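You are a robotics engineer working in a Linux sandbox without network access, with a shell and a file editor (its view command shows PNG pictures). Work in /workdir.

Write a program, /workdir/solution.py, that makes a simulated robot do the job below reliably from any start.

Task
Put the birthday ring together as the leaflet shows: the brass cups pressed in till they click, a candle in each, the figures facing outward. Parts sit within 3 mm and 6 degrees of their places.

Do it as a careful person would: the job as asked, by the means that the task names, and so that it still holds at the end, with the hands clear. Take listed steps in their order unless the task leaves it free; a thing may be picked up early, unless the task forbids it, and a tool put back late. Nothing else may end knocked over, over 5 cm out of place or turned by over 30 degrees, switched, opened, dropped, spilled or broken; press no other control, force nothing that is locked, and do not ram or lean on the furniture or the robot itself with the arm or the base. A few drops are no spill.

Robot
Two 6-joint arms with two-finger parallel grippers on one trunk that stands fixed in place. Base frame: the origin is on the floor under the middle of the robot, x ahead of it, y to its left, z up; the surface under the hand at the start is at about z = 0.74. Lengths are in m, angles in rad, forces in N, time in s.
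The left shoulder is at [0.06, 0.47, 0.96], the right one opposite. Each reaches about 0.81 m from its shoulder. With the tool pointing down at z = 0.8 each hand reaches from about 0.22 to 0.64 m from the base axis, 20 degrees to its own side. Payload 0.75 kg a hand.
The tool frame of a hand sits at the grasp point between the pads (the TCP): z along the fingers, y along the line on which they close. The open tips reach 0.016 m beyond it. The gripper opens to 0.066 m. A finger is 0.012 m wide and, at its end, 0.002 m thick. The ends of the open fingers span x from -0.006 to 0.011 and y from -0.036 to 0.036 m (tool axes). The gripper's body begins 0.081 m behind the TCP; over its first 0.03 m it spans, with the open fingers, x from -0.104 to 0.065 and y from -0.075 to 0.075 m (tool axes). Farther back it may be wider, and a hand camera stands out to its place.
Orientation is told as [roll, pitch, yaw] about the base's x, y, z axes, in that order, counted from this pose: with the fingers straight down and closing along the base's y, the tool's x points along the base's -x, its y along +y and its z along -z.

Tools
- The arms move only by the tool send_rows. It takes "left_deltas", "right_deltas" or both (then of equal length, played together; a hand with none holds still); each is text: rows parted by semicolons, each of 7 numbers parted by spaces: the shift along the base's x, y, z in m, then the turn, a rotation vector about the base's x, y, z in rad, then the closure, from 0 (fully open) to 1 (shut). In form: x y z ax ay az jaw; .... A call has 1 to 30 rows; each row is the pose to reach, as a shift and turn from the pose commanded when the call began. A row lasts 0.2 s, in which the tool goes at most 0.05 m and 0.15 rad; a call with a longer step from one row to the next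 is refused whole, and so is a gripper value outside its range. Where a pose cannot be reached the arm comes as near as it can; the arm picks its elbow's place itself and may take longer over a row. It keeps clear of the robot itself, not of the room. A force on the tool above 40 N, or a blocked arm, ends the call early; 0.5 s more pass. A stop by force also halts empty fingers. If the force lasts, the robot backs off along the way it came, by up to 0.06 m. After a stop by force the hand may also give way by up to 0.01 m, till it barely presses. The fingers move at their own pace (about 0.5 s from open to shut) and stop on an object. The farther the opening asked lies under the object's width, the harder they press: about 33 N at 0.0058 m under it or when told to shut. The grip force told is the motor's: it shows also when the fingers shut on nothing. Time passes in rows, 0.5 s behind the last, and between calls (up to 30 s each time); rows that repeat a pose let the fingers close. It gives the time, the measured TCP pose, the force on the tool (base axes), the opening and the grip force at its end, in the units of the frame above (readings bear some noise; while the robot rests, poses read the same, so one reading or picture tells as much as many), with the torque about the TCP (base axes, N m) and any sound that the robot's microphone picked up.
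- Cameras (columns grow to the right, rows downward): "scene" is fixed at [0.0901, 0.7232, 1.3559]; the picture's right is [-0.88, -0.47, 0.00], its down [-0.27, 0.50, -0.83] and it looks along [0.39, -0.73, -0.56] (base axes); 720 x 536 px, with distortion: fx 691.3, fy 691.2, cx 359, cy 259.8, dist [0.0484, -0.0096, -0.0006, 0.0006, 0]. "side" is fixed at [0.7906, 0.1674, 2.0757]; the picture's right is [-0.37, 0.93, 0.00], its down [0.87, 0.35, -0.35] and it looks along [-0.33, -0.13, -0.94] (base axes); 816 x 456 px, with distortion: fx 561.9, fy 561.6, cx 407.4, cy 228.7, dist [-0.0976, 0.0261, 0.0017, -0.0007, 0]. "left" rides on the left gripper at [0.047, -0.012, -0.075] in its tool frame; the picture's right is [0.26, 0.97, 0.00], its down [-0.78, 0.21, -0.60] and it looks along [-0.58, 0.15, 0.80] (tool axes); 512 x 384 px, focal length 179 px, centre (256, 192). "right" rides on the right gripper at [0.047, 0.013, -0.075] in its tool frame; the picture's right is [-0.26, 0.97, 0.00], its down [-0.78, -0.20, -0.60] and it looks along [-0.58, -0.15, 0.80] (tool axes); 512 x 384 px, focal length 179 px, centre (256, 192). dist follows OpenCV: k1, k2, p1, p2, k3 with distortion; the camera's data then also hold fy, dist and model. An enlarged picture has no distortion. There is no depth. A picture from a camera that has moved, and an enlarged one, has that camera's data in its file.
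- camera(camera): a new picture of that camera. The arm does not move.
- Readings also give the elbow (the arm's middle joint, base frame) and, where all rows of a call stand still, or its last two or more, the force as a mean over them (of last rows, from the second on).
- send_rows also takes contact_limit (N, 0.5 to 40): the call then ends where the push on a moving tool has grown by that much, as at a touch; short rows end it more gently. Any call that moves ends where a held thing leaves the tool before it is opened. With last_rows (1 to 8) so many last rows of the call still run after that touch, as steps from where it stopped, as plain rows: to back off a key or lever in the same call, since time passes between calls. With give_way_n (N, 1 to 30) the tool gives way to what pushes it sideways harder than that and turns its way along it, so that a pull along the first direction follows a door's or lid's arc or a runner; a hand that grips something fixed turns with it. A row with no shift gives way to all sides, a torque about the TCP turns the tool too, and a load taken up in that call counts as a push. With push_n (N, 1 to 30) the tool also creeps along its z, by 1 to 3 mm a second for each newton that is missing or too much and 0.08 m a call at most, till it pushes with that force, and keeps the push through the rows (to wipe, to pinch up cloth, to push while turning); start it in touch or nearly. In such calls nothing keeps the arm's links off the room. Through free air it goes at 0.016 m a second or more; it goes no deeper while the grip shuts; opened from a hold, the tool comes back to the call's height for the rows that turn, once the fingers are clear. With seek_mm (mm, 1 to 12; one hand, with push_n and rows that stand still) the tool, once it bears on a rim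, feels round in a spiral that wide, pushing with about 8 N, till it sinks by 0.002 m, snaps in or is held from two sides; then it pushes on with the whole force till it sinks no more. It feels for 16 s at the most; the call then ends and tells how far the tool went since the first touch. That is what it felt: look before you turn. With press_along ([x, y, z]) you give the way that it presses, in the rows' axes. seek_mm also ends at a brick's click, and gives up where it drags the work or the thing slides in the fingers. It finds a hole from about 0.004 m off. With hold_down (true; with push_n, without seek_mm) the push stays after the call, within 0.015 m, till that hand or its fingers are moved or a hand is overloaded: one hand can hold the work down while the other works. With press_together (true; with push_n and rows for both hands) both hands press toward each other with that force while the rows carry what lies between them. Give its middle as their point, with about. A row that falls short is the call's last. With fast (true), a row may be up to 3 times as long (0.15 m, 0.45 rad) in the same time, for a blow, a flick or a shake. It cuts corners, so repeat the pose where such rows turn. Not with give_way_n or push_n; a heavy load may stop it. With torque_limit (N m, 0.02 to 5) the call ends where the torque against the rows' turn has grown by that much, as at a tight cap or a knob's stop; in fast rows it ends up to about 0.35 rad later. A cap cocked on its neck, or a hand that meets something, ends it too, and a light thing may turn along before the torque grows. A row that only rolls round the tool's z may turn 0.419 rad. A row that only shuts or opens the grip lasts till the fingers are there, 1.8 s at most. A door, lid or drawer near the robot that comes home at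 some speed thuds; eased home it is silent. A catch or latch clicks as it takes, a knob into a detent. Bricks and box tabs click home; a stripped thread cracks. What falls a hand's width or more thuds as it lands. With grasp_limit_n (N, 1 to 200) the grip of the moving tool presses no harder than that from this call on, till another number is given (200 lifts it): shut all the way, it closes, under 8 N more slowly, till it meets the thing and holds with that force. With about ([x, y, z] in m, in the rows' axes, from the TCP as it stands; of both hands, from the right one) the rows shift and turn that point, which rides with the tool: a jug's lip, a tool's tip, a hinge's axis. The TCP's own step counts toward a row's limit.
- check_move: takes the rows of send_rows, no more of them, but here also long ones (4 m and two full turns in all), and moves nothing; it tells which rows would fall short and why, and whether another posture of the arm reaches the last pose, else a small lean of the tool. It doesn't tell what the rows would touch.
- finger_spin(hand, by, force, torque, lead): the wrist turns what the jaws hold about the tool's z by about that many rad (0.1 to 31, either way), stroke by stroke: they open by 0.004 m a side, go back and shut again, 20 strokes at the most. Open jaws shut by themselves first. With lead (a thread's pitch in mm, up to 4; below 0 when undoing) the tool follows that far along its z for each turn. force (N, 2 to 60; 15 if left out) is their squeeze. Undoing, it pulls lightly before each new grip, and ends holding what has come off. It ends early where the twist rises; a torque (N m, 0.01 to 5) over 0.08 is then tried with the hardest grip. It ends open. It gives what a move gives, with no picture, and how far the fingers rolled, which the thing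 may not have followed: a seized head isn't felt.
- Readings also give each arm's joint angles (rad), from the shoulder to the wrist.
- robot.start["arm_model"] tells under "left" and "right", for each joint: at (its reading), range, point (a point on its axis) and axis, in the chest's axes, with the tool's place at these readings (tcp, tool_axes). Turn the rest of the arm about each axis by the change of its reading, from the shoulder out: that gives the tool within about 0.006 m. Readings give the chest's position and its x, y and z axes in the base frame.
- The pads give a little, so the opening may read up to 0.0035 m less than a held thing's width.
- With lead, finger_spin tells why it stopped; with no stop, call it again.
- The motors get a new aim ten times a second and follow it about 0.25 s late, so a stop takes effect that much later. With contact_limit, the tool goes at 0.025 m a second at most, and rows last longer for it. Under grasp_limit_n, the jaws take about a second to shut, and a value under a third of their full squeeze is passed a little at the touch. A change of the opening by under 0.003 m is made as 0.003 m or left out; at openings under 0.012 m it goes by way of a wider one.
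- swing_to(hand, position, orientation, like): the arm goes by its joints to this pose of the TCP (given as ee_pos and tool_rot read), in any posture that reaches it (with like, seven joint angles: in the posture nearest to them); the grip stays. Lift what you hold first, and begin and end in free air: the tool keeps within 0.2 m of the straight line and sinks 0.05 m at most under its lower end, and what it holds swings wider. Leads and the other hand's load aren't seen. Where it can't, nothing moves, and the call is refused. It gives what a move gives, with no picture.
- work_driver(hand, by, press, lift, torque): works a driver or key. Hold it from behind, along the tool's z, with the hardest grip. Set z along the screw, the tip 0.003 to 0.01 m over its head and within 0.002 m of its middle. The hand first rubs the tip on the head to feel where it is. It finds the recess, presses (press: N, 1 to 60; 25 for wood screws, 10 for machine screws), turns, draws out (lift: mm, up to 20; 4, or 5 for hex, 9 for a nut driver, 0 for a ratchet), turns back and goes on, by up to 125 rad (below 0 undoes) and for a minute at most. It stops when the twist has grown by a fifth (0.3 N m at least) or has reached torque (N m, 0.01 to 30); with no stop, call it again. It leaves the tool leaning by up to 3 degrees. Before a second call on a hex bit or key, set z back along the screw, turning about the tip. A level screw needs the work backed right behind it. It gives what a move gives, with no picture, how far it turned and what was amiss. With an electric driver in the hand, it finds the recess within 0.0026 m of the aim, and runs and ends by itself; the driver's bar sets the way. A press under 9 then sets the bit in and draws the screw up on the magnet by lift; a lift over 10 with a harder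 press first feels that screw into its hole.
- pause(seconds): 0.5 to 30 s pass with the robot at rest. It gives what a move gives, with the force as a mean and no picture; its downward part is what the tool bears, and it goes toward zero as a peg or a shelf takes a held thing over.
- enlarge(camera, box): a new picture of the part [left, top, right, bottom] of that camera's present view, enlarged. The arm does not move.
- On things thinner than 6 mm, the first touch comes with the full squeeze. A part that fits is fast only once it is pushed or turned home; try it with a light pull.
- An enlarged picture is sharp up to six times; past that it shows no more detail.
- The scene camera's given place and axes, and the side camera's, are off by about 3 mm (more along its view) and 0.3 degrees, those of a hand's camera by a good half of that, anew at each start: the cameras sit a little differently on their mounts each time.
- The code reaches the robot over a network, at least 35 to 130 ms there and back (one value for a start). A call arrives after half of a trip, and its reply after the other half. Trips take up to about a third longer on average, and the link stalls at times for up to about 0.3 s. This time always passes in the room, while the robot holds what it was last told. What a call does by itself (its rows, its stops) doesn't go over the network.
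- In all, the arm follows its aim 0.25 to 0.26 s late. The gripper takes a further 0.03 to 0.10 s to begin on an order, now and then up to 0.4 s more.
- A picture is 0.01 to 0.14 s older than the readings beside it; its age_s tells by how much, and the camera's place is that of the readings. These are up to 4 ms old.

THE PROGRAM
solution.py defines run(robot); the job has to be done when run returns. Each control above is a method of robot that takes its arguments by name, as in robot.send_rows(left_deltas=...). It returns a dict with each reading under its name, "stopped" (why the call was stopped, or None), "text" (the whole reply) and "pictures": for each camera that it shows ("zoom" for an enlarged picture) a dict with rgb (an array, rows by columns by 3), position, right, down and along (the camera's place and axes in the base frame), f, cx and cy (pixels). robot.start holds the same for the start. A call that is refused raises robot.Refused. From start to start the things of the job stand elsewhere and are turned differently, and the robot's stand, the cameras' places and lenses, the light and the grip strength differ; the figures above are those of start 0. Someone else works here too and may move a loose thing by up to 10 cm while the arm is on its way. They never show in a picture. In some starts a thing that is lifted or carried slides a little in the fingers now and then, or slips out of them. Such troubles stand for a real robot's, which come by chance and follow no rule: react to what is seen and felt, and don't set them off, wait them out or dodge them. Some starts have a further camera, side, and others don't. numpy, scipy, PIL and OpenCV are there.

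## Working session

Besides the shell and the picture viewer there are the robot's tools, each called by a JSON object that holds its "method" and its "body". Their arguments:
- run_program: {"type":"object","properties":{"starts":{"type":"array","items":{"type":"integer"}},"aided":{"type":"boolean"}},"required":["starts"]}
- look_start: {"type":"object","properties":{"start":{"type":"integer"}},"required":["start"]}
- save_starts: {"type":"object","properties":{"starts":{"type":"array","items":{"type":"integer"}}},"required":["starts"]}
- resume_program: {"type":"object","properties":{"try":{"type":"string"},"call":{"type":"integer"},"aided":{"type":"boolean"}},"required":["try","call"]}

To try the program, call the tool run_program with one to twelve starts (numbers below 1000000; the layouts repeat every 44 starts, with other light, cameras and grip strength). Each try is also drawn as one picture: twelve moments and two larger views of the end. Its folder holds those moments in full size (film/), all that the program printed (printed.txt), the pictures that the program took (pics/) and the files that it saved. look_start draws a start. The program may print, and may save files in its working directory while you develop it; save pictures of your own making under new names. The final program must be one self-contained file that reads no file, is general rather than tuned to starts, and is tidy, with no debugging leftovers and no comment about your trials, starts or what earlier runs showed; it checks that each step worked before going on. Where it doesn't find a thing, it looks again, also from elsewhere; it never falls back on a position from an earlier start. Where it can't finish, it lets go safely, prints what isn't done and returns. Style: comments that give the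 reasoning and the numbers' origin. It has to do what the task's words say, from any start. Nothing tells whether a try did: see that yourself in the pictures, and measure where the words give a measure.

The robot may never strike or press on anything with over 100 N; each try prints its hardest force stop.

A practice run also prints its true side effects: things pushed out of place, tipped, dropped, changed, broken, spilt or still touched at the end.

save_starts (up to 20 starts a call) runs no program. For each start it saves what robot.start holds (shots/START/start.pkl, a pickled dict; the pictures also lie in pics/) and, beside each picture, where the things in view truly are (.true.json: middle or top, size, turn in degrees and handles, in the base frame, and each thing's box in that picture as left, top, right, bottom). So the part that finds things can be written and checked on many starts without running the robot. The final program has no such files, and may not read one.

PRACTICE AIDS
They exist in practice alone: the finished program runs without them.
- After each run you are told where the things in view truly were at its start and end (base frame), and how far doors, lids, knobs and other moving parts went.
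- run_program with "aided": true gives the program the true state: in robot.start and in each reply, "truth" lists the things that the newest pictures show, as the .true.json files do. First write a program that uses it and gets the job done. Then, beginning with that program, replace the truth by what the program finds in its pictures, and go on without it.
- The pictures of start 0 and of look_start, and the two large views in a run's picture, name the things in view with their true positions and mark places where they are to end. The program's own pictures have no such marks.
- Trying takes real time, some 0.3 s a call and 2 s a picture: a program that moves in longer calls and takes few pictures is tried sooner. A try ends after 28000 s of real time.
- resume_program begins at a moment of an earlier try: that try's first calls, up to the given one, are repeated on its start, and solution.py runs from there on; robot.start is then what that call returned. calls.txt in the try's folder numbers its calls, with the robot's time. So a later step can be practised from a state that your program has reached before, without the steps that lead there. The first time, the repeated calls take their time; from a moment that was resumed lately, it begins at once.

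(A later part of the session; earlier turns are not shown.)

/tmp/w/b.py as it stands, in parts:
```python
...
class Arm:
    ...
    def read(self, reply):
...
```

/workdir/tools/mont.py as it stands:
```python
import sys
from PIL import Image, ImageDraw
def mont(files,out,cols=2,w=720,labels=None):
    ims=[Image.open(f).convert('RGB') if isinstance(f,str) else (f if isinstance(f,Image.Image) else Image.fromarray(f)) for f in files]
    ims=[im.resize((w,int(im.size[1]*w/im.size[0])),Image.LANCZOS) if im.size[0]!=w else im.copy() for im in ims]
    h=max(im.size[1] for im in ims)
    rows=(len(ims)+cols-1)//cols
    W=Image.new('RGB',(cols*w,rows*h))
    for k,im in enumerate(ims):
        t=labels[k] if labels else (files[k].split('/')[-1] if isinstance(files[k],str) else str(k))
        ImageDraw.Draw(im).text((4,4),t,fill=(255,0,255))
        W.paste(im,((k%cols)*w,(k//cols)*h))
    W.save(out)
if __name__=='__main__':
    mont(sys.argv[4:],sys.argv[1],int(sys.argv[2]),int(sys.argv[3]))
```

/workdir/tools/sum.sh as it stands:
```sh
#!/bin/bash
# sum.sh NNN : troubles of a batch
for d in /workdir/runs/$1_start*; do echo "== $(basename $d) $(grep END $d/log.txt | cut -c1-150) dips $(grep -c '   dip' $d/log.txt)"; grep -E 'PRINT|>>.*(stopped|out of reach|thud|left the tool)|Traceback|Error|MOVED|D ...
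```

{"method": "run_program", "body": {"starts": [308,318,350,362,394,406,438,353,360,361], "aided": true}}

```text
start 308: the program ran to its end; ended at 1185 s after 818 calls; force stops 0; side effects: none; picture: runs/059_start308/film.png
truly, at the start (base frame, m): ring quarter middle [0.537, 0.026, 0.749], turned -174.0 degrees; ring quarter middle [0.508, 0.255, 0.749], turned -63.0 degrees; ring quarter middle [0.338, -0.029, 0.749], turned 105.0 degrees; ring quarter middle [0.32, 0.249, 0.749], turned 37.0 degrees; birthday candle middle [0.562, -0.109, 0.785], turned 180.0 degrees; birthday candle middle [0.562, -0.148, 0.785], turned 180.0 degrees; birthday candle middle [0.562, -0.187, 0.785], turned 180.0 degrees; birthday candle middle [0.562, -0.226, 0.785], turned 180.0 degrees; birthday candle middle [0.562, -0.265, 0.785], turned 180.0 degrees; heart figure middle [0.348, -0.146, 0.764], turned 26.0 degrees; flower figure middle [0.517, -0.357, 0.768], turned 3.0 degrees; five figure middle [0.476, -0.051, 0.771], turned -64.0 degrees; brass candle cup middle [0.44, 0.129, 0.752], turned 69.0 degrees; brass candle cup middle [0.364, 0.139, 0.752], turned -6.0 degrees; brass candle cup middle [0.271, -0.258, 0.752], turned 144.0 degrees; brass candle cup middle [0.371, -0.336, 0.752], turned -170.0 degrees
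truly, at the end (base frame, m): ring quarter middle [0.357, -0.079, 0.749], turned -179.0 degrees; ring quarter middle [0.429, -0.003, 0.749], turned -89.0 degrees; ring quarter middle [0.354, 0.068, 0.749], turned 1.0 degrees; ring quarter middle [0.282, -0.007, 0.749], turned 91.0 degrees; birthday candle middle [0.325, -0.082, 0.798], turned 128.0 degrees; birthday candle middle [0.432, -0.035, 0.798], turned 141.0 degrees; birthday candle middle [0.431, 0.028, 0.798], turned -66.0 degrees; birthday candle middle [0.323, 0.07, 0.798], turned 161.0 degrees; birthday candle middle [0.279, 0.025, 0.798], turned -128.0 degrees; heart figure middle [0.28, -0.038, 0.771], turned 113.0 degrees; flower figure middle [0.388, -0.081, 0.775], turned 24.0 degrees; five figure middle [0.386, 0.071, 0.778], turned 159.0 degrees; brass candle cup middle [0.432, -0.035, 0.761], turned -57.0 degrees; brass candle cup middle [0.431, 0.028, 0.761], turned -3.0 degrees; brass candle cup middle [0.325, -0.082, 0.761], turned 156.0 degrees; brass candle cup middle [0.279, 0.025, 0.761], turned -121.0 degrees
undone 0

start 318: the program ran to its end; ended at 1005 s after 662 calls; force stops 0; side effects: none; picture: runs/059_start318/film.png
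truly, at the start (base frame, m): ring quarter middle [0.518, 0.095, 0.749], turned -62.0 degrees; ring quarter middle [0.534, 0.281, 0.749], turned 5.0 degrees; ring quarter middle [0.342, 0.025, 0.749], turned 150.0 degrees; ring quarter middle [0.372, 0.257, 0.749], turned -57.0 degrees; birthday candle middle [0.559, -0.135, 0.785], turned -175.0 degrees; birthday candle middle [0.562, -0.174, 0.785], turned -175.0 degrees; birthday candle middle [0.566, -0.212, 0.785], turned -175.0 degrees; birthday candle middle [0.569, -0.251, 0.785], turned -175.0 degrees; birthday candle middle [0.573, -0.29, 0.785], turned -175.0 degrees; heart figure middle [0.722, -0.274, 0.764], turned 148.0 degrees; flower figure middle [0.39, -0.278, 0.749], turned -83.0 degrees; five figure middle [0.362, -0.141, 0.771], turned 3.0 degrees; brass candle cup middle [0.486, -0.064, 0.752], turned 70.0 degrees; brass candle cup middle [0.287, -0.144, 0.752], turned 169.0 degrees; brass candle cup middle [0.33, -0.284, 0.752], turned 152.0 degrees; brass candle cup middle [0.252, -0.273, 0.752], turned 73.0 degrees
truly, at the end (base frame, m): ring quarter middle [0.433, -0.032, 0.749], turned -122.0 degrees; ring quarter middle [0.41, 0.07, 0.749], turned -32.0 degrees; ring quarter middle [0.308, 0.046, 0.749], turned 58.0 degrees; ring quarter middle [0.332, -0.056, 0.749], turned 148.0 degrees; birthday candle middle [0.419, -0.06, 0.798], turned -106.0 degrees; birthday candle middle [0.438, 0.055, 0.798], turned -95.0 degrees; birthday candle middle [0.385, 0.089, 0.798], turned -74.0 degrees; birthday candle middle [0.289, 0.021, 0.798], turned 159.0 degrees; birthday candle middle [0.304, -0.041, 0.798], turned -131.0 degrees; heart figure middle [0.357, -0.074, 0.771], turned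 171.0 degrees; flower figure middle [0.452, -0.007, 0.775], turned 80.0 degrees; five figure middle [0.322, 0.075, 0.778], turned -143.0 degrees; brass candle cup middle [0.419, -0.061, 0.761], turned 73.0 degrees; brass candle cup middle [0.438, 0.055, 0.761], turned -69.0 degrees; brass candle cup middle [0.304, -0.041, 0.761], turned 180.0 degrees; brass candle cup middle [0.289, 0.021, 0.761], turned -164.0 degrees
undone 0

start 350: the program ran to its end; ended at 975 s after 691 calls; force stops 0; side effects: none; picture: runs/059_start350/film.png
truly, at the start (base frame, m): ring quarter middle [0.527, 0.035, 0.749], turned -37.0 degrees; ring quarter middle [0.529, 0.208, 0.749], turned -78.0 degrees; ring quarter middle [0.334, 0.227, 0.749], turned -85.0 degrees; ring quarter middle [0.428, 0.209, 0.749], turned -86.0 degrees; birthday candle middle [0.534, -0.174, 0.785], turned -171.0 degrees; birthday candle middle [0.541, -0.212, 0.785], turned -171.0 degrees; birthday candle middle [0.547, -0.251, 0.785], turned -171.0 degrees; birthday candle middle [0.553, -0.289, 0.785], turned -171.0 degrees; birthday candle middle [0.559, -0.328, 0.785], turned -171.0 degrees; heart figure middle [0.324, -0.182, 0.764], turned 106.0 degrees; flower figure middle [0.58, -0.08, 0.768], turned -163.0 degrees; five figure middle [0.691, -0.258, 0.771], turned 165.0 degrees; brass candle cup middle [0.351, 0.108, 0.752], turned 111.0 degrees; brass candle cup middle [0.298, 0.039, 0.752], turned 103.0 degrees; brass candle cup middle [0.396, -0.122, 0.752], turned -131.0 degrees; brass candle cup middle [0.364, -0.032, 0.752], turned -117.0 degrees
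truly, at the end (base frame, m): ring quarter middle [0.429, -0.041, 0.749], turned -90.0 degrees; ring quarter middle [0.355, 0.033, 0.749], turned 0.0 degrees; ring quarter middle [0.28, -0.041, 0.749], turned 90.0 degrees; ring quarter middle [0.354, -0.114, 0.749], turned -180.0 degrees; birthday candle middle [0.431, -0.072, 0.798], turned 155.0 degrees; birthday candle middle [0.387, 0.035, 0.798], turned -72.0 degrees; birthday candle middle [0.324, 0.036, 0.798], turned -28.0 degrees; birthday candle middle [0.278, -0.073, 0.798], turned 162.0 degrees; birthday candle middle [0.323, -0.117, 0.798], turned -133.0 degrees; heart figure middle [0.386, -0.116, 0.771], turned 23.0 degrees; flower figure middle [0.432, -0.009, 0.775], turned -67.0 degrees; five figure middle [0.278, -0.009, 0.778], turned -113.0 degrees; brass candle cup middle [0.387, 0.035, 0.761], turned 124.0 degrees; brass candle cup middle [0.278, -0.073, 0.761], turned 136.0 degrees; brass candle cup middle [0.323, -0.117, 0.761], turned -97.0 degrees; brass candle cup middle [0.324, 0.035, 0.761], turned -110.0 degrees
undone 0

start 362: the program ran to its end; ended at 2400 s after 1423 calls; force stops 0; side effects: none; picture: runs/059_start362/film.png
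truly, at the start (base frame, m): ring quarter middle [0.518, 0.095, 0.749], turned -62.0 degrees; ring quarter middle [0.534, 0.281, 0.749], turned 5.0 degrees; ring quarter middle [0.342, 0.025, 0.749], turned 150.0 degrees; ring quarter middle [0.372, 0.257, 0.749], turned -57.0 degrees; birthday candle middle [0.559, -0.135, 0.785], turned -175.0 degrees; birthday candle middle [0.562, -0.174, 0.785], turned -175.0 degrees; birthday candle middle [0.566, -0.212, 0.785], turned -175.0 degrees; birthday candle middle [0.569, -0.251, 0.785], turned -175.0 degrees; birthday candle middle [0.573, -0.29, 0.785], turned -175.0 degrees; heart figure middle [0.722, -0.274, 0.764], turned 148.0 degrees; flower figure middle [0.39, -0.278, 0.749], turned -83.0 degrees; five figure middle [0.362, -0.141, 0.771], turned 3.0 degrees; brass candle cup middle [0.486, -0.064, 0.752], turned 70.0 degrees; brass candle cup middle [0.287, -0.144, 0.752], turned 169.0 degrees; brass candle cup middle [0.33, -0.284, 0.752], turned 152.0 degrees; brass candle cup middle [0.252, -0.273, 0.752], turned 73.0 degrees
truly, at the end (base frame, m): ring quarter middle [0.431, -0.026, 0.749], turned -120.0 degrees; ring quarter middle [0.403, 0.076, 0.749], turned -30.0 degrees; ring quarter middle [0.302, 0.048, 0.749], turned 60.0 degrees; ring quarter middle [0.331, -0.053, 0.749], turned 150.0 degrees; birthday candle middle [0.418, -0.054, 0.798], turned -103.0 degrees; birthday candle middle [0.432, 0.062, 0.798], turned -93.0 degrees; birthday candle middle [0.377, 0.093, 0.798], turned -77.0 degrees; birthday candle middle [0.285, 0.022, 0.798], turned 163.0 degrees; birthday candle middle [0.302, -0.04, 0.798], turned -132.0 degrees; heart figure middle [0.779, -0.288, 0.75], turned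 -92.0 degrees; flower figure middle [0.449, 0.001, 0.775], turned 82.0 degrees; five figure middle [0.316, 0.076, 0.778], turned -143.0 degrees; brass candle cup middle [0.418, -0.054, 0.761], turned -165.0 degrees; brass candle cup middle [0.432, 0.062, 0.761], turned -76.0 degrees; brass candle cup middle [0.302, -0.039, 0.761], turned -131.0 degrees; brass candle cup middle [0.285, 0.022, 0.761], turned -167.0 degrees
undone 1

start 394: the program ran to its end; ended at 956 s after 679 calls; force stops 0; side effects: none; picture: runs/059_start394/film.png
truly, at the start (base frame, m): ring quarter middle [0.527, 0.035, 0.749], turned -37.0 degrees; ring quarter middle [0.529, 0.208, 0.749], turned -78.0 degrees; ring quarter middle [0.334, 0.227, 0.749], turned -85.0 degrees; ring quarter middle [0.428, 0.209, 0.749], turned -86.0 degrees; birthday candle middle [0.534, -0.174, 0.785], turned -171.0 degrees; birthday candle middle [0.541, -0.212, 0.785], turned -171.0 degrees; birthday candle middle [0.547, -0.251, 0.785], turned -171.0 degrees; birthday candle middle [0.553, -0.289, 0.785], turned -171.0 degrees; birthday candle middle [0.559, -0.328, 0.785], turned -171.0 degrees; heart figure middle [0.324, -0.182, 0.764], turned 106.0 degrees; flower figure middle [0.58, -0.08, 0.768], turned -163.0 degrees; five figure middle [0.691, -0.258, 0.771], turned 165.0 degrees; brass candle cup middle [0.351, 0.108, 0.752], turned 111.0 degrees; brass candle cup middle [0.298, 0.039, 0.752], turned 103.0 degrees; brass candle cup middle [0.396, -0.122, 0.752], turned -131.0 degrees; brass candle cup middle [0.364, -0.032, 0.752], turned -117.0 degrees
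truly, at the end (base frame, m): ring quarter middle [0.424, -0.039, 0.749], turned -89.0 degrees; ring quarter middle [0.35, 0.035, 0.749], turned 0.0 degrees; ring quarter middle [0.276, -0.039, 0.749], turned 91.0 degrees; ring quarter middle [0.351, -0.113, 0.749], turned 180.0 degrees; birthday candle middle [0.427, -0.07, 0.798], turned 151.0 degrees; birthday candle middle [0.381, 0.038, 0.798], turned -74.0 degrees; birthday candle middle [0.318, 0.038, 0.798], turned -29.0 degrees; birthday candle middle [0.274, -0.071, 0.798], turned 166.0 degrees; birthday candle middle [0.32, -0.115, 0.798], turned -134.0 degrees; heart figure middle [0.383, -0.115, 0.771], turned 23.0 degrees; flower figure middle [0.427, -0.008, 0.775], turned -67.0 degrees; five figure middle [0.274, -0.007, 0.778], turned -112.0 degrees; brass candle cup middle [0.381, 0.038, 0.761], turned 121.0 degrees; brass candle cup middle [0.318, 0.038, 0.761], turned 90.0 degrees; brass candle cup middle [0.427, -0.07, 0.761], turned -103.0 degrees; brass candle cup middle [0.319, -0.115, 0.761], turned -143.0 degrees
undone 0

start 406: the program ran to its end; ended at 1030 s after 674 calls; force stops 1, the hardest at 40 N; side effects: none; picture: runs/059_start406/film.png
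truly, at the start (base frame, m): ring quarter middle [0.518, 0.095, 0.749], turned -62.0 degrees; ring quarter middle [0.534, 0.281, 0.749], turned 5.0 degrees; ring quarter middle [0.342, 0.025, 0.749], turned 150.0 degrees; ring quarter middle [0.372, 0.257, 0.749], turned -57.0 degrees; birthday candle middle [0.559, -0.135, 0.785], turned -175.0 degrees; birthday candle middle [0.562, -0.174, 0.785], turned -175.0 degrees; birthday candle middle [0.566, -0.212, 0.785], turned -175.0 degrees; birthday candle middle [0.569, -0.251, 0.785], turned -175.0 degrees; birthday candle middle [0.573, -0.29, 0.785], turned -175.0 degrees; heart figure middle [0.722, -0.274, 0.764], turned 148.0 degrees; flower figure middle [0.39, -0.278, 0.749], turned -83.0 degrees; five figure middle [0.362, -0.141, 0.771], turned 3.0 degrees; brass candle cup middle [0.486, -0.064, 0.752], turned 70.0 degrees; brass candle cup middle [0.287, -0.144, 0.752], turned 169.0 degrees; brass candle cup middle [0.33, -0.284, 0.752], turned 152.0 degrees; brass candle cup middle [0.252, -0.273, 0.752], turned 73.0 degrees
truly, at the end (base frame, m): ring quarter middle [0.429, -0.024, 0.749], turned -121.0 degrees; ring quarter middle [0.403, 0.077, 0.749], turned -31.0 degrees; ring quarter middle [0.302, 0.052, 0.749], turned 59.0 degrees; ring quarter middle [0.328, -0.049, 0.749], turned 149.0 degrees; birthday candle middle [0.415, -0.053, 0.798], turned -108.0 degrees; birthday candle middle [0.432, 0.063, 0.798], turned -93.0 degrees; birthday candle middle [0.378, 0.096, 0.798], turned -85.0 degrees; birthday candle middle [0.284, 0.026, 0.798], turned 167.0 degrees; birthday candle middle [0.299, -0.035, 0.798], turned -119.0 degrees; heart figure middle [0.354, -0.067, 0.771], turned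 171.0 degrees; flower figure middle [0.447, 0.002, 0.775], turned -98.0 degrees; five figure middle [0.316, 0.081, 0.778], turned -143.0 degrees; brass candle cup middle [0.415, -0.053, 0.761], turned 123.0 degrees; brass candle cup middle [0.432, 0.063, 0.761], turned -68.0 degrees; brass candle cup middle [0.299, -0.035, 0.761], turned -138.0 degrees; brass candle cup middle [0.283, 0.026, 0.761], turned -165.0 degrees
undone 0

start 438: the program ran to its end; ended at 1084 s after 738 calls; force stops 0; side effects: none; picture: runs/059_start438/film.png
truly, at the start (base frame, m): ring quarter middle [0.527, 0.035, 0.749], turned -37.0 degrees; ring quarter middle [0.529, 0.208, 0.749], turned -78.0 degrees; ring quarter middle [0.334, 0.227, 0.749], turned -85.0 degrees; ring quarter middle [0.428, 0.209, 0.749], turned -86.0 degrees; birthday candle middle [0.534, -0.174, 0.785], turned -171.0 degrees; birthday candle middle [0.541, -0.212, 0.785], turned -171.0 degrees; birthday candle middle [0.547, -0.251, 0.785], turned -171.0 degrees; birthday candle middle [0.553, -0.289, 0.785], turned -171.0 degrees; birthday candle middle [0.559, -0.328, 0.785], turned -171.0 degrees; heart figure middle [0.324, -0.182, 0.764], turned 106.0 degrees; flower figure middle [0.58, -0.08, 0.768], turned -163.0 degrees; five figure middle [0.691, -0.258, 0.771], turned 165.0 degrees; brass candle cup middle [0.351, 0.108, 0.752], turned 111.0 degrees; brass candle cup middle [0.298, 0.039, 0.752], turned 103.0 degrees; brass candle cup middle [0.396, -0.122, 0.752], turned -131.0 degrees; brass candle cup middle [0.364, -0.032, 0.752], turned -117.0 degrees
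truly, at the end (base frame, m): ring quarter middle [0.427, -0.039, 0.749], turned -90.0 degrees; ring quarter middle [0.353, 0.035, 0.749], turned 0.0 degrees; ring quarter middle [0.279, -0.04, 0.749], turned 90.0 degrees; ring quarter middle [0.354, -0.113, 0.749], turned -180.0 degrees; birthday candle middle [0.43, -0.071, 0.798], turned 150.0 degrees; birthday candle middle [0.384, 0.038, 0.798], turned -58.0 degrees; birthday candle middle [0.321, 0.037, 0.798], turned -32.0 degrees; birthday candle middle [0.277, -0.072, 0.798], turned 170.0 degrees; birthday candle middle [0.322, -0.116, 0.798], turned -133.0 degrees; heart figure middle [0.386, -0.115, 0.771], turned 24.0 degrees; flower figure middle [0.43, -0.008, 0.775], turned -67.0 degrees; five figure middle [0.277, -0.009, 0.778], turned -112.0 degrees; brass candle cup middle [0.384, 0.037, 0.761], turned 113.0 degrees; brass candle cup middle [0.321, 0.037, 0.761], turned 110.0 degrees; brass candle cup middle [0.43, -0.071, 0.761], turned -94.0 degrees; brass candle cup middle [0.322, -0.116, 0.761], turned -136.0 degrees
undone 0

start 353: the program ran to its end; ended at 1428 s after 933 calls; force stops 0; side effects: none; picture: runs/059_start353/film.png
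truly, at the start (base frame, m): ring quarter middle [0.323, 0.025, 0.749], turned 86.0 degrees; ring quarter middle [0.508, 0.037, 0.749], turned -90.0 degrees; ring quarter middle [0.325, 0.204, 0.749], turned -84.0 degrees; ring quarter middle [0.52, 0.188, 0.749], turned -169.0 degrees; birthday candle middle [0.575, -0.204, 0.785], turned 180.0 degrees; birthday candle middle [0.575, -0.243, 0.785], turned 180.0 degrees; birthday candle middle [0.575, -0.282, 0.785], turned 180.0 degrees; birthday candle middle [0.575, -0.321, 0.785], turned 180.0 degrees; birthday candle middle [0.575, -0.36, 0.785], turned 180.0 degrees; heart figure middle [0.364, -0.174, 0.764], turned 70.0 degrees; flower figure middle [0.348, -0.241, 0.768], turned 80.0 degrees; five figure middle [0.386, -0.116, 0.771], turned 49.0 degrees; brass candle cup middle [0.255, -0.01, 0.752], turned 93.0 degrees; brass candle cup middle [0.505, -0.137, 0.752], turned -15.0 degrees; brass candle cup middle [0.444, 0.007, 0.752], turned -172.0 degrees; brass candle cup middle [0.717, -0.355, 0.752], turned 82.0 degrees
truly, at the end (base frame, m): ring quarter middle [0.344, -0.161, 0.749], turned -168.0 degrees; ring quarter middle [0.402, -0.073, 0.749], turned -80.0 degrees; ring quarter middle [0.316, -0.011, 0.749], turned 8.0 degrees; ring quarter middle [0.251, -0.094, 0.749], turned 96.0 degrees; birthday candle middle [0.313, -0.17, 0.798], turned -34.0 degrees; birthday candle middle [0.41, -0.104, 0.798], turned 138.0 degrees; birthday candle middle [0.399, -0.042, 0.798], turned 150.0 degrees; birthday candle middle [0.285, -0.013, 0.798], turned 150.0 degrees; birthday candle middle [0.245, -0.063, 0.798], turned -106.0 degrees; heart figure middle [0.252, -0.125, 0.771], turned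 119.0 degrees; flower figure middle [0.375, -0.157, 0.775], turned 34.0 degrees; five figure middle [0.347, -0.004, 0.778], turned 163.0 degrees; brass candle cup middle [0.399, -0.042, 0.761], turned -50.0 degrees; brass candle cup middle [0.41, -0.104, 0.761], turned -11.0 degrees; brass candle cup middle [0.313, -0.17, 0.761], turned 26.0 degrees; brass candle cup middle [0.245, -0.063, 0.761], turned -102.0 degrees
undone 0

start 360: the program ran to its end; ended at 989 s after 652 calls; force stops 0; side effects: none; picture: runs/059_start360/film.png
truly, at the start (base frame, m): ring quarter middle [0.488, 0.204, 0.749], turned 93.0 degrees; ring quarter middle [0.545, 0.389, 0.749], turned 4.0 degrees; ring quarter middle [0.343, 0.243, 0.749], turned 179.0 degrees; ring quarter middle [0.308, 0.136, 0.749], turned -160.0 degrees; birthday candle middle [0.525, -0.054, 0.785], turned 180.0 degrees; birthday candle middle [0.525, -0.093, 0.785], turned 180.0 degrees; birthday candle middle [0.525, -0.132, 0.785], turned 180.0 degrees; birthday candle middle [0.525, -0.171, 0.785], turned 180.0 degrees; birthday candle middle [0.525, -0.21, 0.785], turned 180.0 degrees; heart figure middle [0.544, 0.013, 0.764], turned 6.0 degrees; flower figure middle [0.352, -0.103, 0.768], turned -29.0 degrees; five figure middle [0.224, -0.071, 0.771], turned 142.0 degrees; brass candle cup middle [0.453, 0.075, 0.752], turned 171.0 degrees; brass candle cup middle [0.31, -0.015, 0.752], turned 157.0 degrees; brass candle cup middle [0.674, -0.18, 0.752], turned -32.0 degrees; brass candle cup middle [0.37, 0.024, 0.752], turned 85.0 degrees
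truly, at the end (base frame, m): ring quarter middle [0.247, 0.086, 0.749], turned 59.0 degrees; ring quarter middle [0.272, -0.015, 0.749], turned 148.0 degrees; ring quarter middle [0.374, 0.008, 0.749], turned -122.0 degrees; ring quarter middle [0.349, 0.11, 0.749], turned -31.0 degrees; birthday candle middle [0.262, 0.115, 0.798], turned 157.0 degrees; birthday candle middle [0.244, -0.001, 0.798], turned 174.0 degrees; birthday candle middle [0.298, -0.034, 0.798], turned 171.0 degrees; birthday candle middle [0.392, 0.034, 0.798], turned 137.0 degrees; birthday candle middle [0.378, 0.096, 0.798], turned -150.0 degrees; heart figure middle [0.324, 0.129, 0.771], turned -9.0 degrees; flower figure middle [0.229, 0.061, 0.775], turned -99.0 degrees; five figure middle [0.36, -0.02, 0.778], turned 36.0 degrees; brass candle cup middle [0.298, -0.034, 0.761], turned 180.0 degrees; brass candle cup middle [0.392, 0.034, 0.761], turned 159.0 degrees; brass candle cup middle [0.377, 0.096, 0.761], turned 11.0 degrees; brass candle cup middle [0.262, 0.114, 0.761], turned 102.0 degrees
undone 0

start 361: the program ran to its end; ended at 966 s after 640 calls; force stops 0; side effects: none; picture: runs/059_start361/film.png
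truly, at the start (base frame, m): ring quarter middle [0.469, -0.008, 0.749], turned -79.0 degrees; ring quarter middle [0.471, 0.202, 0.749], turned 100.0 degrees; ring quarter middle [0.311, 0.176, 0.749], turned -173.0 degrees; ring quarter middle [0.329, 0.025, 0.749], turned 172.0 degrees; birthday candle middle [0.515, -0.153, 0.785], turned 180.0 degrees; birthday candle middle [0.515, -0.192, 0.785], turned 180.0 degrees; birthday candle middle [0.514, -0.231, 0.785], turned 180.0 degrees; birthday candle middle [0.514, -0.27, 0.785], turned 180.0 degrees; birthday candle middle [0.514, -0.309, 0.785], turned 180.0 degrees; heart figure middle [0.324, -0.302, 0.764], turned -12.0 degrees; flower figure middle [0.318, -0.068, 0.768], turned 75.0 degrees; five figure middle [0.328, -0.249, 0.771], turned -169.0 degrees; brass candle cup middle [0.229, -0.267, 0.752], turned -141.0 degrees; brass candle cup middle [0.42, -0.361, 0.752], turned 17.0 degrees; brass candle cup middle [0.344, -0.193, 0.752], turned 0.0 degrees; brass candle cup middle [0.716, -0.271, 0.752], turned -49.0 degrees
truly, at the end (base frame, m): ring quarter middle [0.396, -0.048, 0.749], turned -120.0 degrees; ring quarter middle [0.368, 0.052, 0.749], turned -30.0 degrees; ring quarter middle [0.267, 0.025, 0.749], turned 61.0 degrees; ring quarter middle [0.296, -0.076, 0.749], turned 150.0 degrees; birthday candle middle [0.382, -0.077, 0.798], turned 143.0 degrees; birthday candle middle [0.397, 0.039, 0.798], turned -70.0 degrees; birthday candle middle [0.342, 0.07, 0.798], turned -53.0 degrees; birthday candle middle [0.25, -0.001, 0.798], turned 156.0 degrees; birthday candle middle [0.267, -0.063, 0.798], turned -127.0 degrees; heart figure middle [0.322, -0.094, 0.771], turned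 -7.0 degrees; flower figure middle [0.414, -0.022, 0.775], turned 82.0 degrees; five figure middle [0.281, 0.054, 0.778], turned -142.0 degrees; brass candle cup middle [0.342, 0.07, 0.761], turned 138.0 degrees; brass candle cup middle [0.25, -0.002, 0.761], turned 146.0 degrees; brass candle cup middle [0.383, -0.077, 0.761], turned -31.0 degrees; brass candle cup middle [0.267, -0.063, 0.761], turned 97.0 degrees
undone 0
```

```bash
cd /workdir; tools/sum.sh 059 8; grep -n -A22 "STEP.*heart" runs/059_start362/log.txt | head -40 | cut -c1-220; grep -E "RING|SQUARE|DRAW|let go, moved" runs/059_start353/log.txt | cut -c1-200 | tail -20
```

```text
== 059_start308 END 818 t 1185.4 cpu 98 [] dips 35
      1 MOVED 118 brass candle cup [0.325, 0.092, 0.752] tilt 0 from belief 60 mm
      1  the yellow quarter does not go in.
== 059_start318 END 662 t 1005.0 cpu 77 [] dips 27
      1 MOVED 200 brass candle cup [0.472, -0.113, 0.753] tilt 1 from belief 55 mm
      1  the cup is not where it was.
== 059_start350 END 691 t 975.2 cpu 69 [] dips 26
== 059_start353 END 933 t 1427.5 cpu 105 [] dips 37
      1 MOVED 238 ring quarter [0.363, -0.158, 0.749] tilt 0 from belief 19 mm
      1 MOVED 238 ring quarter [0.432, -0.078, 0.749] tilt 0 from belief 25 mm
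      1 MOVED 238 ring quarter [0.355, -0.006, 0.749] tilt 0 from belief 20 mm
      1  the red quarter does not sit right.
== 059_start360 END 652 t 989.1 cpu 76 [] dips 26
      1 MOVED 84 ring quarter [0.277, 0.258, 0.749] tilt 0 from belief 65 mm
      1  the yellow quarter is not where it was.
== 059_start361 END 640 t 966.2 cpu 67 [] dips 27
== 059_start362 END 1423 t 2399.6 cpu 279 ['a heart in the red quarter'] dips 27
      1 MOVED 87 ring quarter [0.288, 0.24, 0.749] tilt 0 from belief 62 mm
      1  the blue quarter is not where it was.
      1 MOVED 683 heart figure [0.779, -0.288, 0.75] tilt 99 from belief 56 mm
      1  the heart slipped out of the fingers.
      9  no hand can bring the heart to its place.
== 059_start394 END 679 t 956.2 cpu 69 [] dips 24
== 059_start406 END 674 t 1029.9 cpu 76 [] dips 26
      1     >> 274 send_rows stopped in row 7 (left hand): the force on the tool passed its limit at 40 N (the readings are from after the
== 059_start438 END 738 t 1084.4 cpu 86 [] dips 25
      1  the five is not where it was.
287:STEP call 675 t 1062 a heart in the red quarter ring [371.8  14.2] -120
288-  pick heart right lean 45 w 42.0 final False SKEW -14 [ 726.6 -269.4] -> [ 305. -145.] elbow 0.56 1.82 
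289-   fit o123 heart 0.99/171 [ -0.9  -2.6  -0.    0.2  -0.1 -29.9]
290-MOVED 683 heart figure [0.779, -0.288, 0.75] tilt 99 from belief 56 mm
291-PRINT Looking again, since the heart slipped out of the fingers.
292-GIVE UP holds False w 0.0
293-FIND AGAIN heart call 685
294-   find heart 3 [97 97 0.761,-0.284,0.751 t99] [73 41 0.677,-0.130,0.747 t70] [63 19 0.767,-0.302,0.740 t0]
295-   find blue 18 [87 88 0.444,-0.028,0.740 t0] [46 18 0.399,-0.079,0.740 t0]
296-   find green 18 [89 86 0.413,0.085,0.740 t0] [47 12 0.798,-0.453,0.740 t0]
297-   find yellow 18 [89 87 0.302,0.055,0.740 t0]
298-   find red 18 [93 88 0.332,-0.058,0.740 t0] [46 39 0.292,-0.004,0.740 t0]
299-SURVEY heart 0.761,-0.284 y-91 LYING
300:STEP call 761 t 1203 a heart in the red quarter ring [372.7  13.7] -120
301-PRINT Looking again, since no hand can bring the heart to its place.
302-   find blue 18 [88 90 0.444,-0.028,0.740 t0] [45 15 0.398,-0.079,0.740 t0]
303-   find green 18 [90 85 0.414,0.085,0.740 t0] [49 20 0.778,-0.465,0.740 t0]
304-   find yellow 18 [89 87 0.302,0.055,0.740 t0]
305-   find red 18 [94 88 0.332,-0.059,0.740 t0] [45 22 0.392,-0.083,0.740 t0]
306-   find heart 18 [79 88 0.764,-0.282,0.749 t100] [55 37 0.793,-0.283,0.732 t44]
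307-SURVEY heart 0.764,-0.282 y-92 LYING
308:STEP call 822 t 1314 a heart in the red quarter ring [372.7  13.6] -120
309-PRINT Looking again, since no hand can bring the heart to its place.
310-   find blue 18 [88 85 0.444,-0.028,0.740 t0]
311-   find green 18 [91 86 0.413,0.085,0.740 t0] [45 29 0.455,0.024,0.740 t0]
312-   find yellow 18 [91 92 0.302,0.055,0.740 t0] [45 35 0.363,0.096,0.740 t0]
313-   find red 18 [94 92 0.332,-0.058,0.740 t0] [48 32 0.293,-0.005,0.740 t0]
314-   find heart 18 [68 74 0.764,-0.282,0.751 t101] [52 18 0.773,-0.271,0.740 t0]
315-SURVEY heart 0.764,-0.282 y-92 LYING
316:STEP call 884 t 1425 a heart in the red quarter ring [372.7  13.6] -120
317-PRINT Looking again, since no hand can bring the heart to its place.
318-   find blue 18 [88 89 0.444,-0.028,0.740 t0]
319-   find green 18 [90 86 0.413,0.085,0.740 t0] [46 17 0.466,0.036,0.740 t0] [48 15 0.770,-0.467,0.740 t0]
320-   find yellow 18 [90 86 0.302,0.054,0.740 t0]
321-   find red 18 [93 88 0.332,-0.058,0.740 t0]
322-   find heart 18 [70 89 0.760,-0.284,0.752 t99] [52 46 0.769,-0.281,0.740 t0]
323-SURVEY heart 0.760,-0.284 y91 LYING
324:STEP call 945 t 1538 a heart in the red quarter ring [372.6  13.4] -120
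325-PRINT Looking again, since no hand can bring the heart to its place.
326-   find blue 18 [89 91 0.445,-0.028,0.740 t0] [45 15 0.398,-0.079,0.740 t0]
  DRAW yellow [-6.  -0.7  0. ]
   let go, moved since grasp [-6.6 -1.3  0.  -2.9 -2.  12.8]
  RING call 436 worst 12.8 yellow dx   6.0 dy   4.8 yaw -3.68 skew -2.67
  DRAW yellow [-4.8 -0.5 -0. ]
   let go, moved since grasp [-6.4  1.9 -1.2  2.1  4.   7.4]
  RING call 456 worst 13.2 yellow dx   6.7 dy   5.0 yaw -4.26 skew -2.55
SQUARE call 844
  RING call 850 worst 13.6 yellow dx   6.7 dy   5.1 yaw -4.03 skew -2.74
  DRAW five [-5.3 -0.7 -0. ]
   let go, moved since grasp [-6.3 -0.5  0.   8.2  0.3 -3. ]
  RING call 869 worst 13.0 yellow dx   4.4 dy   4.9 yaw -4.08 skew -1.61
  DRAW five [-3.5 -0.5 -0. ]
   let go, moved since grasp [-2.4 -1.5  1.1 -0.9 -6.1 -3.1]
  RING call 892 worst 13.2 yellow dx   6.6 dy   4.8 yaw -4.41 skew -2.34
  DRAW five [-5.2 -0.9 -0. ]
   let go, moved since grasp [-4.7 -0.  -0.1  1.  -3.3 -7.2]
  RING call 909 worst 12.9 yellow dx   4.0 dy   4.8 yaw -3.95 skew -1.61
  DRAW five [-3.2 -0.6 -0. ]
   let go, moved since grasp [-3.8 -1.5 -0.1  5.7 -4.9 -2.2]
  RING call 927 worst 12.9 yellow dx   5.0 dy   5.0 yaw -4.16 skew -1.96
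```

```bash
cd /workdir; sed -n '/STEP.*red quarter/,/STEP.*cup/p' runs/059_start353/log.txt | head -75 | cut -c1-170; ls runs/059_start353/film
```

```text
STEP call 179 t 313 the red quarter ring [356.4 -98.5] -180
  pick red left lean -16 w 44.0 final True  [520.4 181.3] -> [ 273.5 -100. ] elbow 1.37 1.00 
   fit o27 red 0.99/312 [-0.9 -0.   0.  -0.3 -0.2  3.8]
   fit o28 red 0.99/277 [-0.2 -0.5 -1.  -1.8  3.6 -9.3]
  picked w 44.9 held off [ 1.8 -0.4  0.5  3.7  4.   8.6]
   fit o29 yellow 0.95/200 [ 0.4  1.3  0.   0.1 -0.1 -7.9]
   fit o30 blue 0.97/90 [ 0.6 -0.7 -0.   0.   0.1  3.8]
   fit o31 red 0.99/278 [-0.   0.  -0.1  0.8  0.  -3.4]
   dip 4 calls [-0.7  0.9 -2.4  1.2 -0.8  1.1] F [-7.7, 16.1, 7.1]
   dip 9 calls [ 1.  -2.8  0.6 -3.6 -2.9 -1.4] F [-7.8, 17.0, 7.5]
   sink 1 calls, to seat 14.3 went [ 0.7 -2.  -0.8 -7.  -2.4  2.3] F [-6.2, 14.4, 11.3]
   fit o32 yellow 0.40/199 [ 1.8 -2.9  0.   0.1  0.1 11.7]
     refit o33 yellow 0.96/190 [ 2.8 -3.4  0.   0.1 -0.  22.3]
   fit o34 blue 0.98/89 [-0.3  0.8 -0.  -0.   0.1 -8.2]
   fit o35 red 0.99/285 [ -0.   -0.9   0.2 -89.8  -0.4   0.5]
   dip 3 calls [-0.4  0.5 -2.   9.4 -1.   0.9] F [-5.7, 12.8, 3.5]
   dip 3 calls [ 1.1 -1.4 -0.  -3.8  2.6  3.4] F [-11.5, 26.8, 8.4]
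   sink 1 calls, to seat 13.3 went [ 0.1 -0.7 -0.8  1.  -2.   2.5] F [-11.8, 25.6, 12.3]
   fit o36 yellow 0.92/192 [  2.7  -0.2   0.    0.1  -0.1 -34.6]
   fit o37 blue 0.50/6 [-0.3  0.7 -0.  -0.   0.   0.8]
     refit o38 blue 0.67/10 [-0.6  0.8 -0.  -0.   0.   3.8]
   fit o39 red 1.00/279 [   0.    -0.9    0.4 -104.3   -7.1   -0.7]
   dip 2 calls [-0.6 -0.5 -3.8 -0.2 -3.1  0.4] F [-3.2, 8.5, 4.5]
   dip 2 calls [ 0.2 -0.3  1.2 -6.2 -2.2 -0.7] F [-8.5, 21.3, 7.7]
MOVED 238 ring quarter [0.363, -0.158, 0.749] tilt 0 from belief 19 mm
MOVED 238 ring quarter [0.432, -0.078, 0.749] tilt 0 from belief 25 mm
MOVED 238 ring quarter [0.355, -0.006, 0.749] tilt 0 from belief 20 mm
   sink 0 calls, to seat -5.0 went [0. 0. 0. 0. 0. 0.] F [-6.7, 18.2, 18.3]
   fit o40 yellow 0.10/157 [ 0.7  0.4  0.  -0.   0.   0.6] red 0.08/218 [-0.8  0.1 -0.  -0.  -0.   8. ]
   fit o41 yellow 0.08/205 [-0.2  0.1 -0.   0.   0.   0.1] red 0.08/192 [-0.6  0.3 -0.  -0.  -0.   8.9]
   fit o42 yellow 0.05/154 [ 0.2 -0.3  0.   0.  -0.   1.3] red 0.04/145 [-0.3  0.   0.  -0.   0.  -1.8]
     refit o43 yellow 0.09/171 [-4.8 -9.2 -0.   0.  -0.   0.5] red 0.10/126 [-5.4 -8.4  0.   0.  -0.   4.1]
PRINT Looking again, since the red quarter does not sit right.
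GIVE UP holds False w 65.9
FIND AGAIN red quarter call 252
   find red 3 [97 94 0.270,-0.077,0.740 t0] [58 40 0.295,-0.020,0.740 t0]
   find blue 18 [98 94 0.363,-0.165,0.740 t0] [50 45 0.420,-0.135,0.740 t0] [55 38 0.293,-0.138,0.740 t0]
   find green 18 [98 88 0.440,-0.076,0.740 t0] [45 20 0.419,-0.015,0.740 t0] [50 15 0.421,-0.147,0.740 t0]
   find yellow 18 [99 97 0.354,0.005,0.740 t0] [58 27 0.291,-0.008,0.740 t0] [60 22 0.423,-0.007,0.740 t0]
   find five 18 [100 88 0.277,0.100,0.740 t0]
   find flower 18 [98 97 0.348,-0.239,0.740 t0] [49 40 0.575,0.456,0.747 t67]
   find heart 18 [98 88 0.292,-0.262,0.740 t0]
   find cup 18 [97 100 0.397,-0.277,0.740 t0] [97 100 0.504,-0.135,0.740 t0] [97 94 0.444,0.009,0.740 t0] [92 97 0.255,-0.010,0.740 t0] [96 90 0.716,-0.351,0.740 t0] [99 
   find candle 18 [99 98 0.576,-0.320,0.744 t0] [99 97 0.574,-0.241,0.744 t0] [99 97 0.575,-0.202,0.745 t1] [99 97 0.576,-0.357,0.744 t1] [99 96 0.575,-0.280,0.743 t1] [7
SURVEY red 0.270,-0.077 y89; five 0.277,0.100 y93; flower 0.348,-0.239 y80; heart 0.292,-0.262 y40; cup 0.397,-0.277; cup 0.504,-0.135; cup 0.444,0.009; cup 0.255,-0.010;
  misfit the green quarter 0.5 mm 0.7 deg
  misfit the yellow quarter 1.7 mm 1.1 deg
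STEP call 332 t 549 the red quarter ring [359.  -80.4] -177
  pick cup right lean 16 w 25.0 final False  [443.5   8.7] -> [ 275. -205.] elbow 1.02 1.91 
   fit o44 cup 0.97/123 [-0.3 -0.3 -0.   0.1  0.   0. ]
   fit o45 cup 0.97/103 [-0.3  0.2  0.1  5.4 -3.1 -0. ]
  picked w 23.0 held off [-0.  -0.4 -0.3  2.   5.8  0.6]
   fit o46 cup 0.81/104 [ 0.1  0.2 -0.2  5.6  0.6 -0. ]
   sink 2 calls, to seat 0.9 went [ 0.7 -0.3 -2.9 -2.8 -3.2 -4.8] F [-4.6, -7.5, 17.1]
   fit o47 cup 0.99/125 [-0.7 -0.4 -0.   0.1 -0.   0. ]
STEP call 350 t 605 the red quarter ring [359.  -80.4] -177
  pick cup left lean 0 w 25.0 final False  [254.9  -9.6] -> [350.  95.] elbow 1.28 1.53 
   fit o48 cup 0.92/167 [ -1.5   1.8  -0.   -0.    0.1 -13.2]
   fit o49 cup 0.88/155 [  0.9  -0.4   0.   -2.4 -13.7  -0.1]
  picked w 23.5 held off [ -1.6   0.2   1.2  -5.5 -12.7   0. ]
   fit o50 cup 0.91/154 [ 0.1  0.  -0.2  4.4 -5.  -0. ]
   sink 2 calls, to seat 2.3 went [ 1.2 -1.2 -3.3 -6.4 -4.9  0.4] F [-7.2, 10.1, 17.0]
   fit o51 cup 0.48/172 [-0.5 -0.   0.   0.   0.1  2. ]
     refit o52 cup 0.56/175 [ 2.4  4.2 -0.   0.   0.  10.5]
     refit o53 cup 0.92/170 [-2.2  3.4 -0.   0.   0.1 -3.9]
STEP call 368 t 632 the red quarter ring [359.  -80.4] -177
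   fit o54 yellow 0.82/199 [ -0.3   3.1   0.    0.   -0.  -11.1] red 0.99/177 [ 0.7 -0.8  0.  -0.   0.1  6. ]
  misfit the red quarter 0.7 mm 2.7 deg
SQUARE call 372
   fit o55 blue 0.36/528 [ 0.3 -2.9 -0.  -0.1 -0.  28.2] green 0.97/464 [-0.4 -1.6  0.  -0.1  0.1 -3.3] yellow 1.00/539 [ 0.7  1.5 -0.  -0.   0.2 -9.5] red 0.98/462 [-0.4
     refit o56 blue 0.99/540 [ 0.6 -3.9  0.  -0.2  0.  51.5] green 0.97/468 [-0.6 -1.6  0.  -0.1  0.1 -3.6] yellow 1.00/538 [ 0.6  1.5 -0.  -0.   0.1 -9.6] red 0.97/467 [
  RING call 378 worst 13.7 yellow dx   6.9 dy   5.0 yaw -4.54 skew -2.31
  pick yellow left lean -8 w 44.0 final True  [353.1   5.7] -> [353.1   5.7] elbow 1.17 1.17 
   fit o57 yellow 0.98/275 [ 0.3 -1.2  0.  -0.   0.3  2.3]
  DRAW yellow [-5.5 -0.6  0. ]
00_0s.png
01_42s.png
02_86s.png
03_174s.png
04_247s.png
05_341s.png
06_474s.png
07_677s.png
08_881s.png
09_1084s.png
10_1270s.png
11_1428s.png
```

```bash
cd /workdir; rm -f /tmp/a.png; d=runs/059_start353; python3 tools/mont.py /tmp/a.png 3 512 $d/o030blue.jpg $d/o031red.jpg $d/o034blue.jpg $d/o035red.jpg $d/o039red.jpg $(ls $d/pics/*zoom.png | sort -t/ -k4 -n | awk -F/ '{split($4,a,"_"); if (a[1]+0>=392 && a[1]+0<=402) print}' | head -4); ls $d/pics/*zoom.png | awk -F/ '{split($4,a,"_"); if (a[1]+0>=385 && a[1]+0<=420) printf "%s ",a[1]}'
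```

```text
391 397 401 403 410 414 418 419 420 
```

View /tmp/a.png

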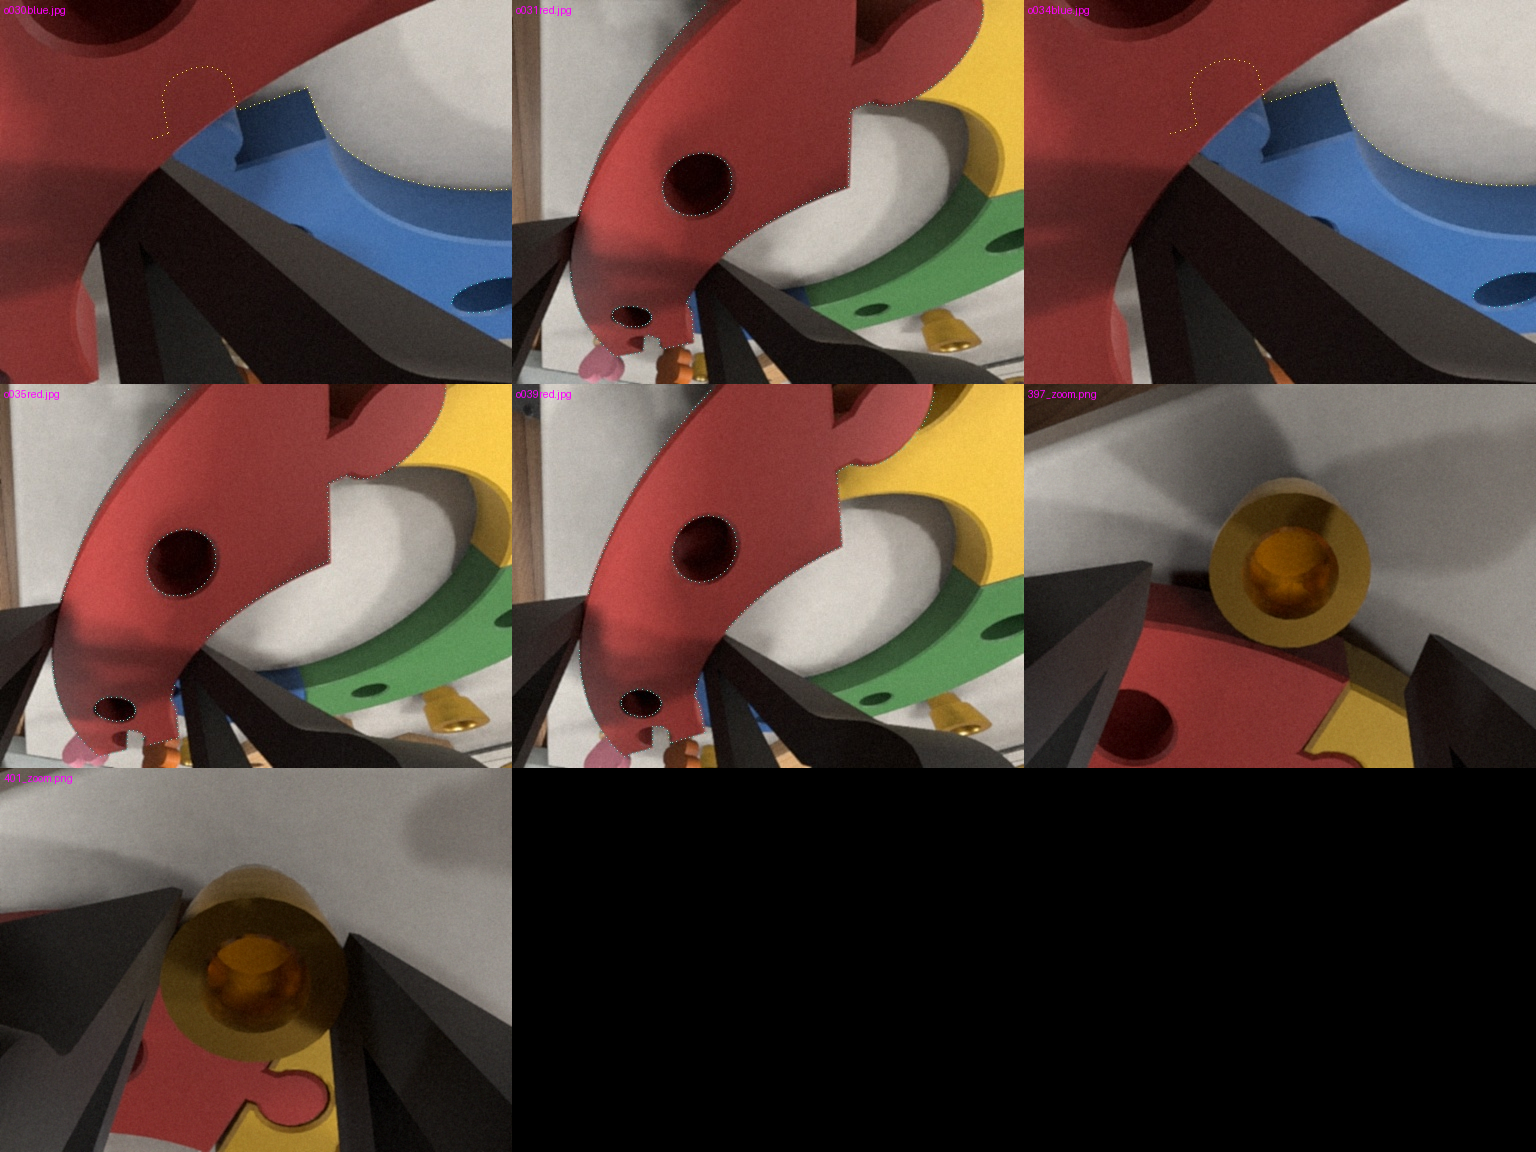

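```bash
cd /workdir; cat > /tmp/w/cl.py <<'EOF'
import glob,re
for f in sorted(glob.glob('/workdir/runs/0[45][0-9]_*/log.txt')):
    run=f.split('/')[3]
    if int(run[:3])<49 or run[:3] in('055','057'): continue
    L=open(f).read().split('STEP')
    for s in L:
        if 'the red quarter ring' in s.split('\n')[0] and ' in the ' not in s.split('\n')[0] and re.search(r'pick red.*final True',s):
            s=s.split('SQUARE')[0]
            p=re.search(r'pick red (\w+) lean (-?\d+).*elbow (\S+) (\S+)',s)
            blue=re.findall(r'(?:fit) o\d+ blue ([\d.]+/\d+)',s)
            print(run,p.group(1),p.group(2),p.group(4),'blue',blue[:3],'dips',re.findall(r'dip (\d+) calls',s),'seat',re.findall(r'to seat (\S+)',s))
EOF
python3 /tmp/w/cl.py | cut -c1-170
```

```text
053_start13 left 0 1.25 blue [] dips [] seat []
053_start13 left 0 1.25 blue ['0.87/110'] dips ['4', '2'] seat ['14.5']
053_start14 left -24 0.95 blue ['0.94/104'] dips ['3', '2'] seat ['6.1']
053_start4 left -16 1.29 blue ['0.80/103'] dips ['4', '2'] seat ['6.6']
053_start7 left 16 1.03 blue ['0.78/129'] dips ['2', '2'] seat ['8.3']
054_start0 left 0 1.27 blue ['0.89/174'] dips ['3', '2'] seat ['7.3']
054_start13 left 0 1.47 blue ['0.92/109'] dips ['4', '3'] seat ['8.0']
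054_start14 left -24 0.95 blue ['0.91/80', '0.79/39', '0.88/73'] dips ['6', '3', '2', '8', '3', '2'] seat ['18.0', '18.0', '6.4']
054_start4 left -16 1.31 blue ['0.75/105'] dips ['7', '2'] seat ['7.5']
056_start265 left 0 1.13 blue ['0.98/90'] dips ['7', '4'] seat ['9.0']
056_start271 left 16 0.91 blue ['1.00/81'] dips ['2', '3'] seat ['7.3']
056_start272 left 0 1.60 blue ['0.90/137'] dips ['3', '2'] seat ['7.3']
056_start274 left -16 1.08 blue ['0.84/134'] dips ['3', '2'] seat ['7.5']
056_start277 left 0 1.22 blue ['0.87/119', '0.85/121'] dips ['3', '7', '3', '3'] seat ['14.1', '6.8']
056_start278 left -24 0.98 blue ['0.96/102'] dips ['3', '2'] seat ['7.3']
056_start280 left -24 1.00 blue ['0.83/24'] dips ['5', '2'] seat ['6.4']
056_start282 left 0 1.44 blue ['0.81/80'] dips ['2', '3'] seat ['8.2']
056_start288 left 0 1.25 blue ['0.94/77'] dips ['3', '2'] seat ['8.3']
056_start301 left 8 1.00 blue ['0.88/119'] dips ['4', '2'] seat ['8.3']
056_start306 left -24 0.87 blue ['0.81/134'] dips ['2', '3'] seat ['6.9']
056_start307 left -16 0.94 blue ['0.90/247', '0.84/229'] dips ['2', '6', '2', '3'] seat ['16.2', '6.6']
059_start308 left 0 1.29 blue ['0.89/171', '0.87/150'] dips ['2', '2', '2', '2'] seat ['12.5', '6.9']
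059_start318 left -16 1.08 blue ['0.92/115', '0.86/94'] dips ['4', '2', '4', '2'] seat ['15.6', '6.3']
059_start350 left -24 0.84 blue ['0.81/135'] dips ['9', '3'] seat ['5.6']
059_start353 left -16 1.00 blue ['0.97/90', '0.98/89', '0.50/6'] dips ['4', '9', '3', '3', '2', '2'] seat ['14.3', '13.3', '-5.0']
059_start360 left 0 1.56 blue ['0.80/137'] dips ['2', '3'] seat ['7.4']
059_start361 left -24 0.96 blue ['0.85/151'] dips ['5', '5'] seat ['7.5']
059_start362 left 16 1.08 blue ['0.96/80'] dips ['9', '4'] seat ['6.6']
059_start394 left -24 0.83 blue ['0.79/145'] dips ['4', '8'] seat ['6.1']
059_start406 left -16 1.06 blue ['0.89/141'] dips ['6', '4'] seat ['7.0']
059_start438 left -32 0.96 blue ['0.81/134'] dips ['2', '2'] seat ['6.6']
```

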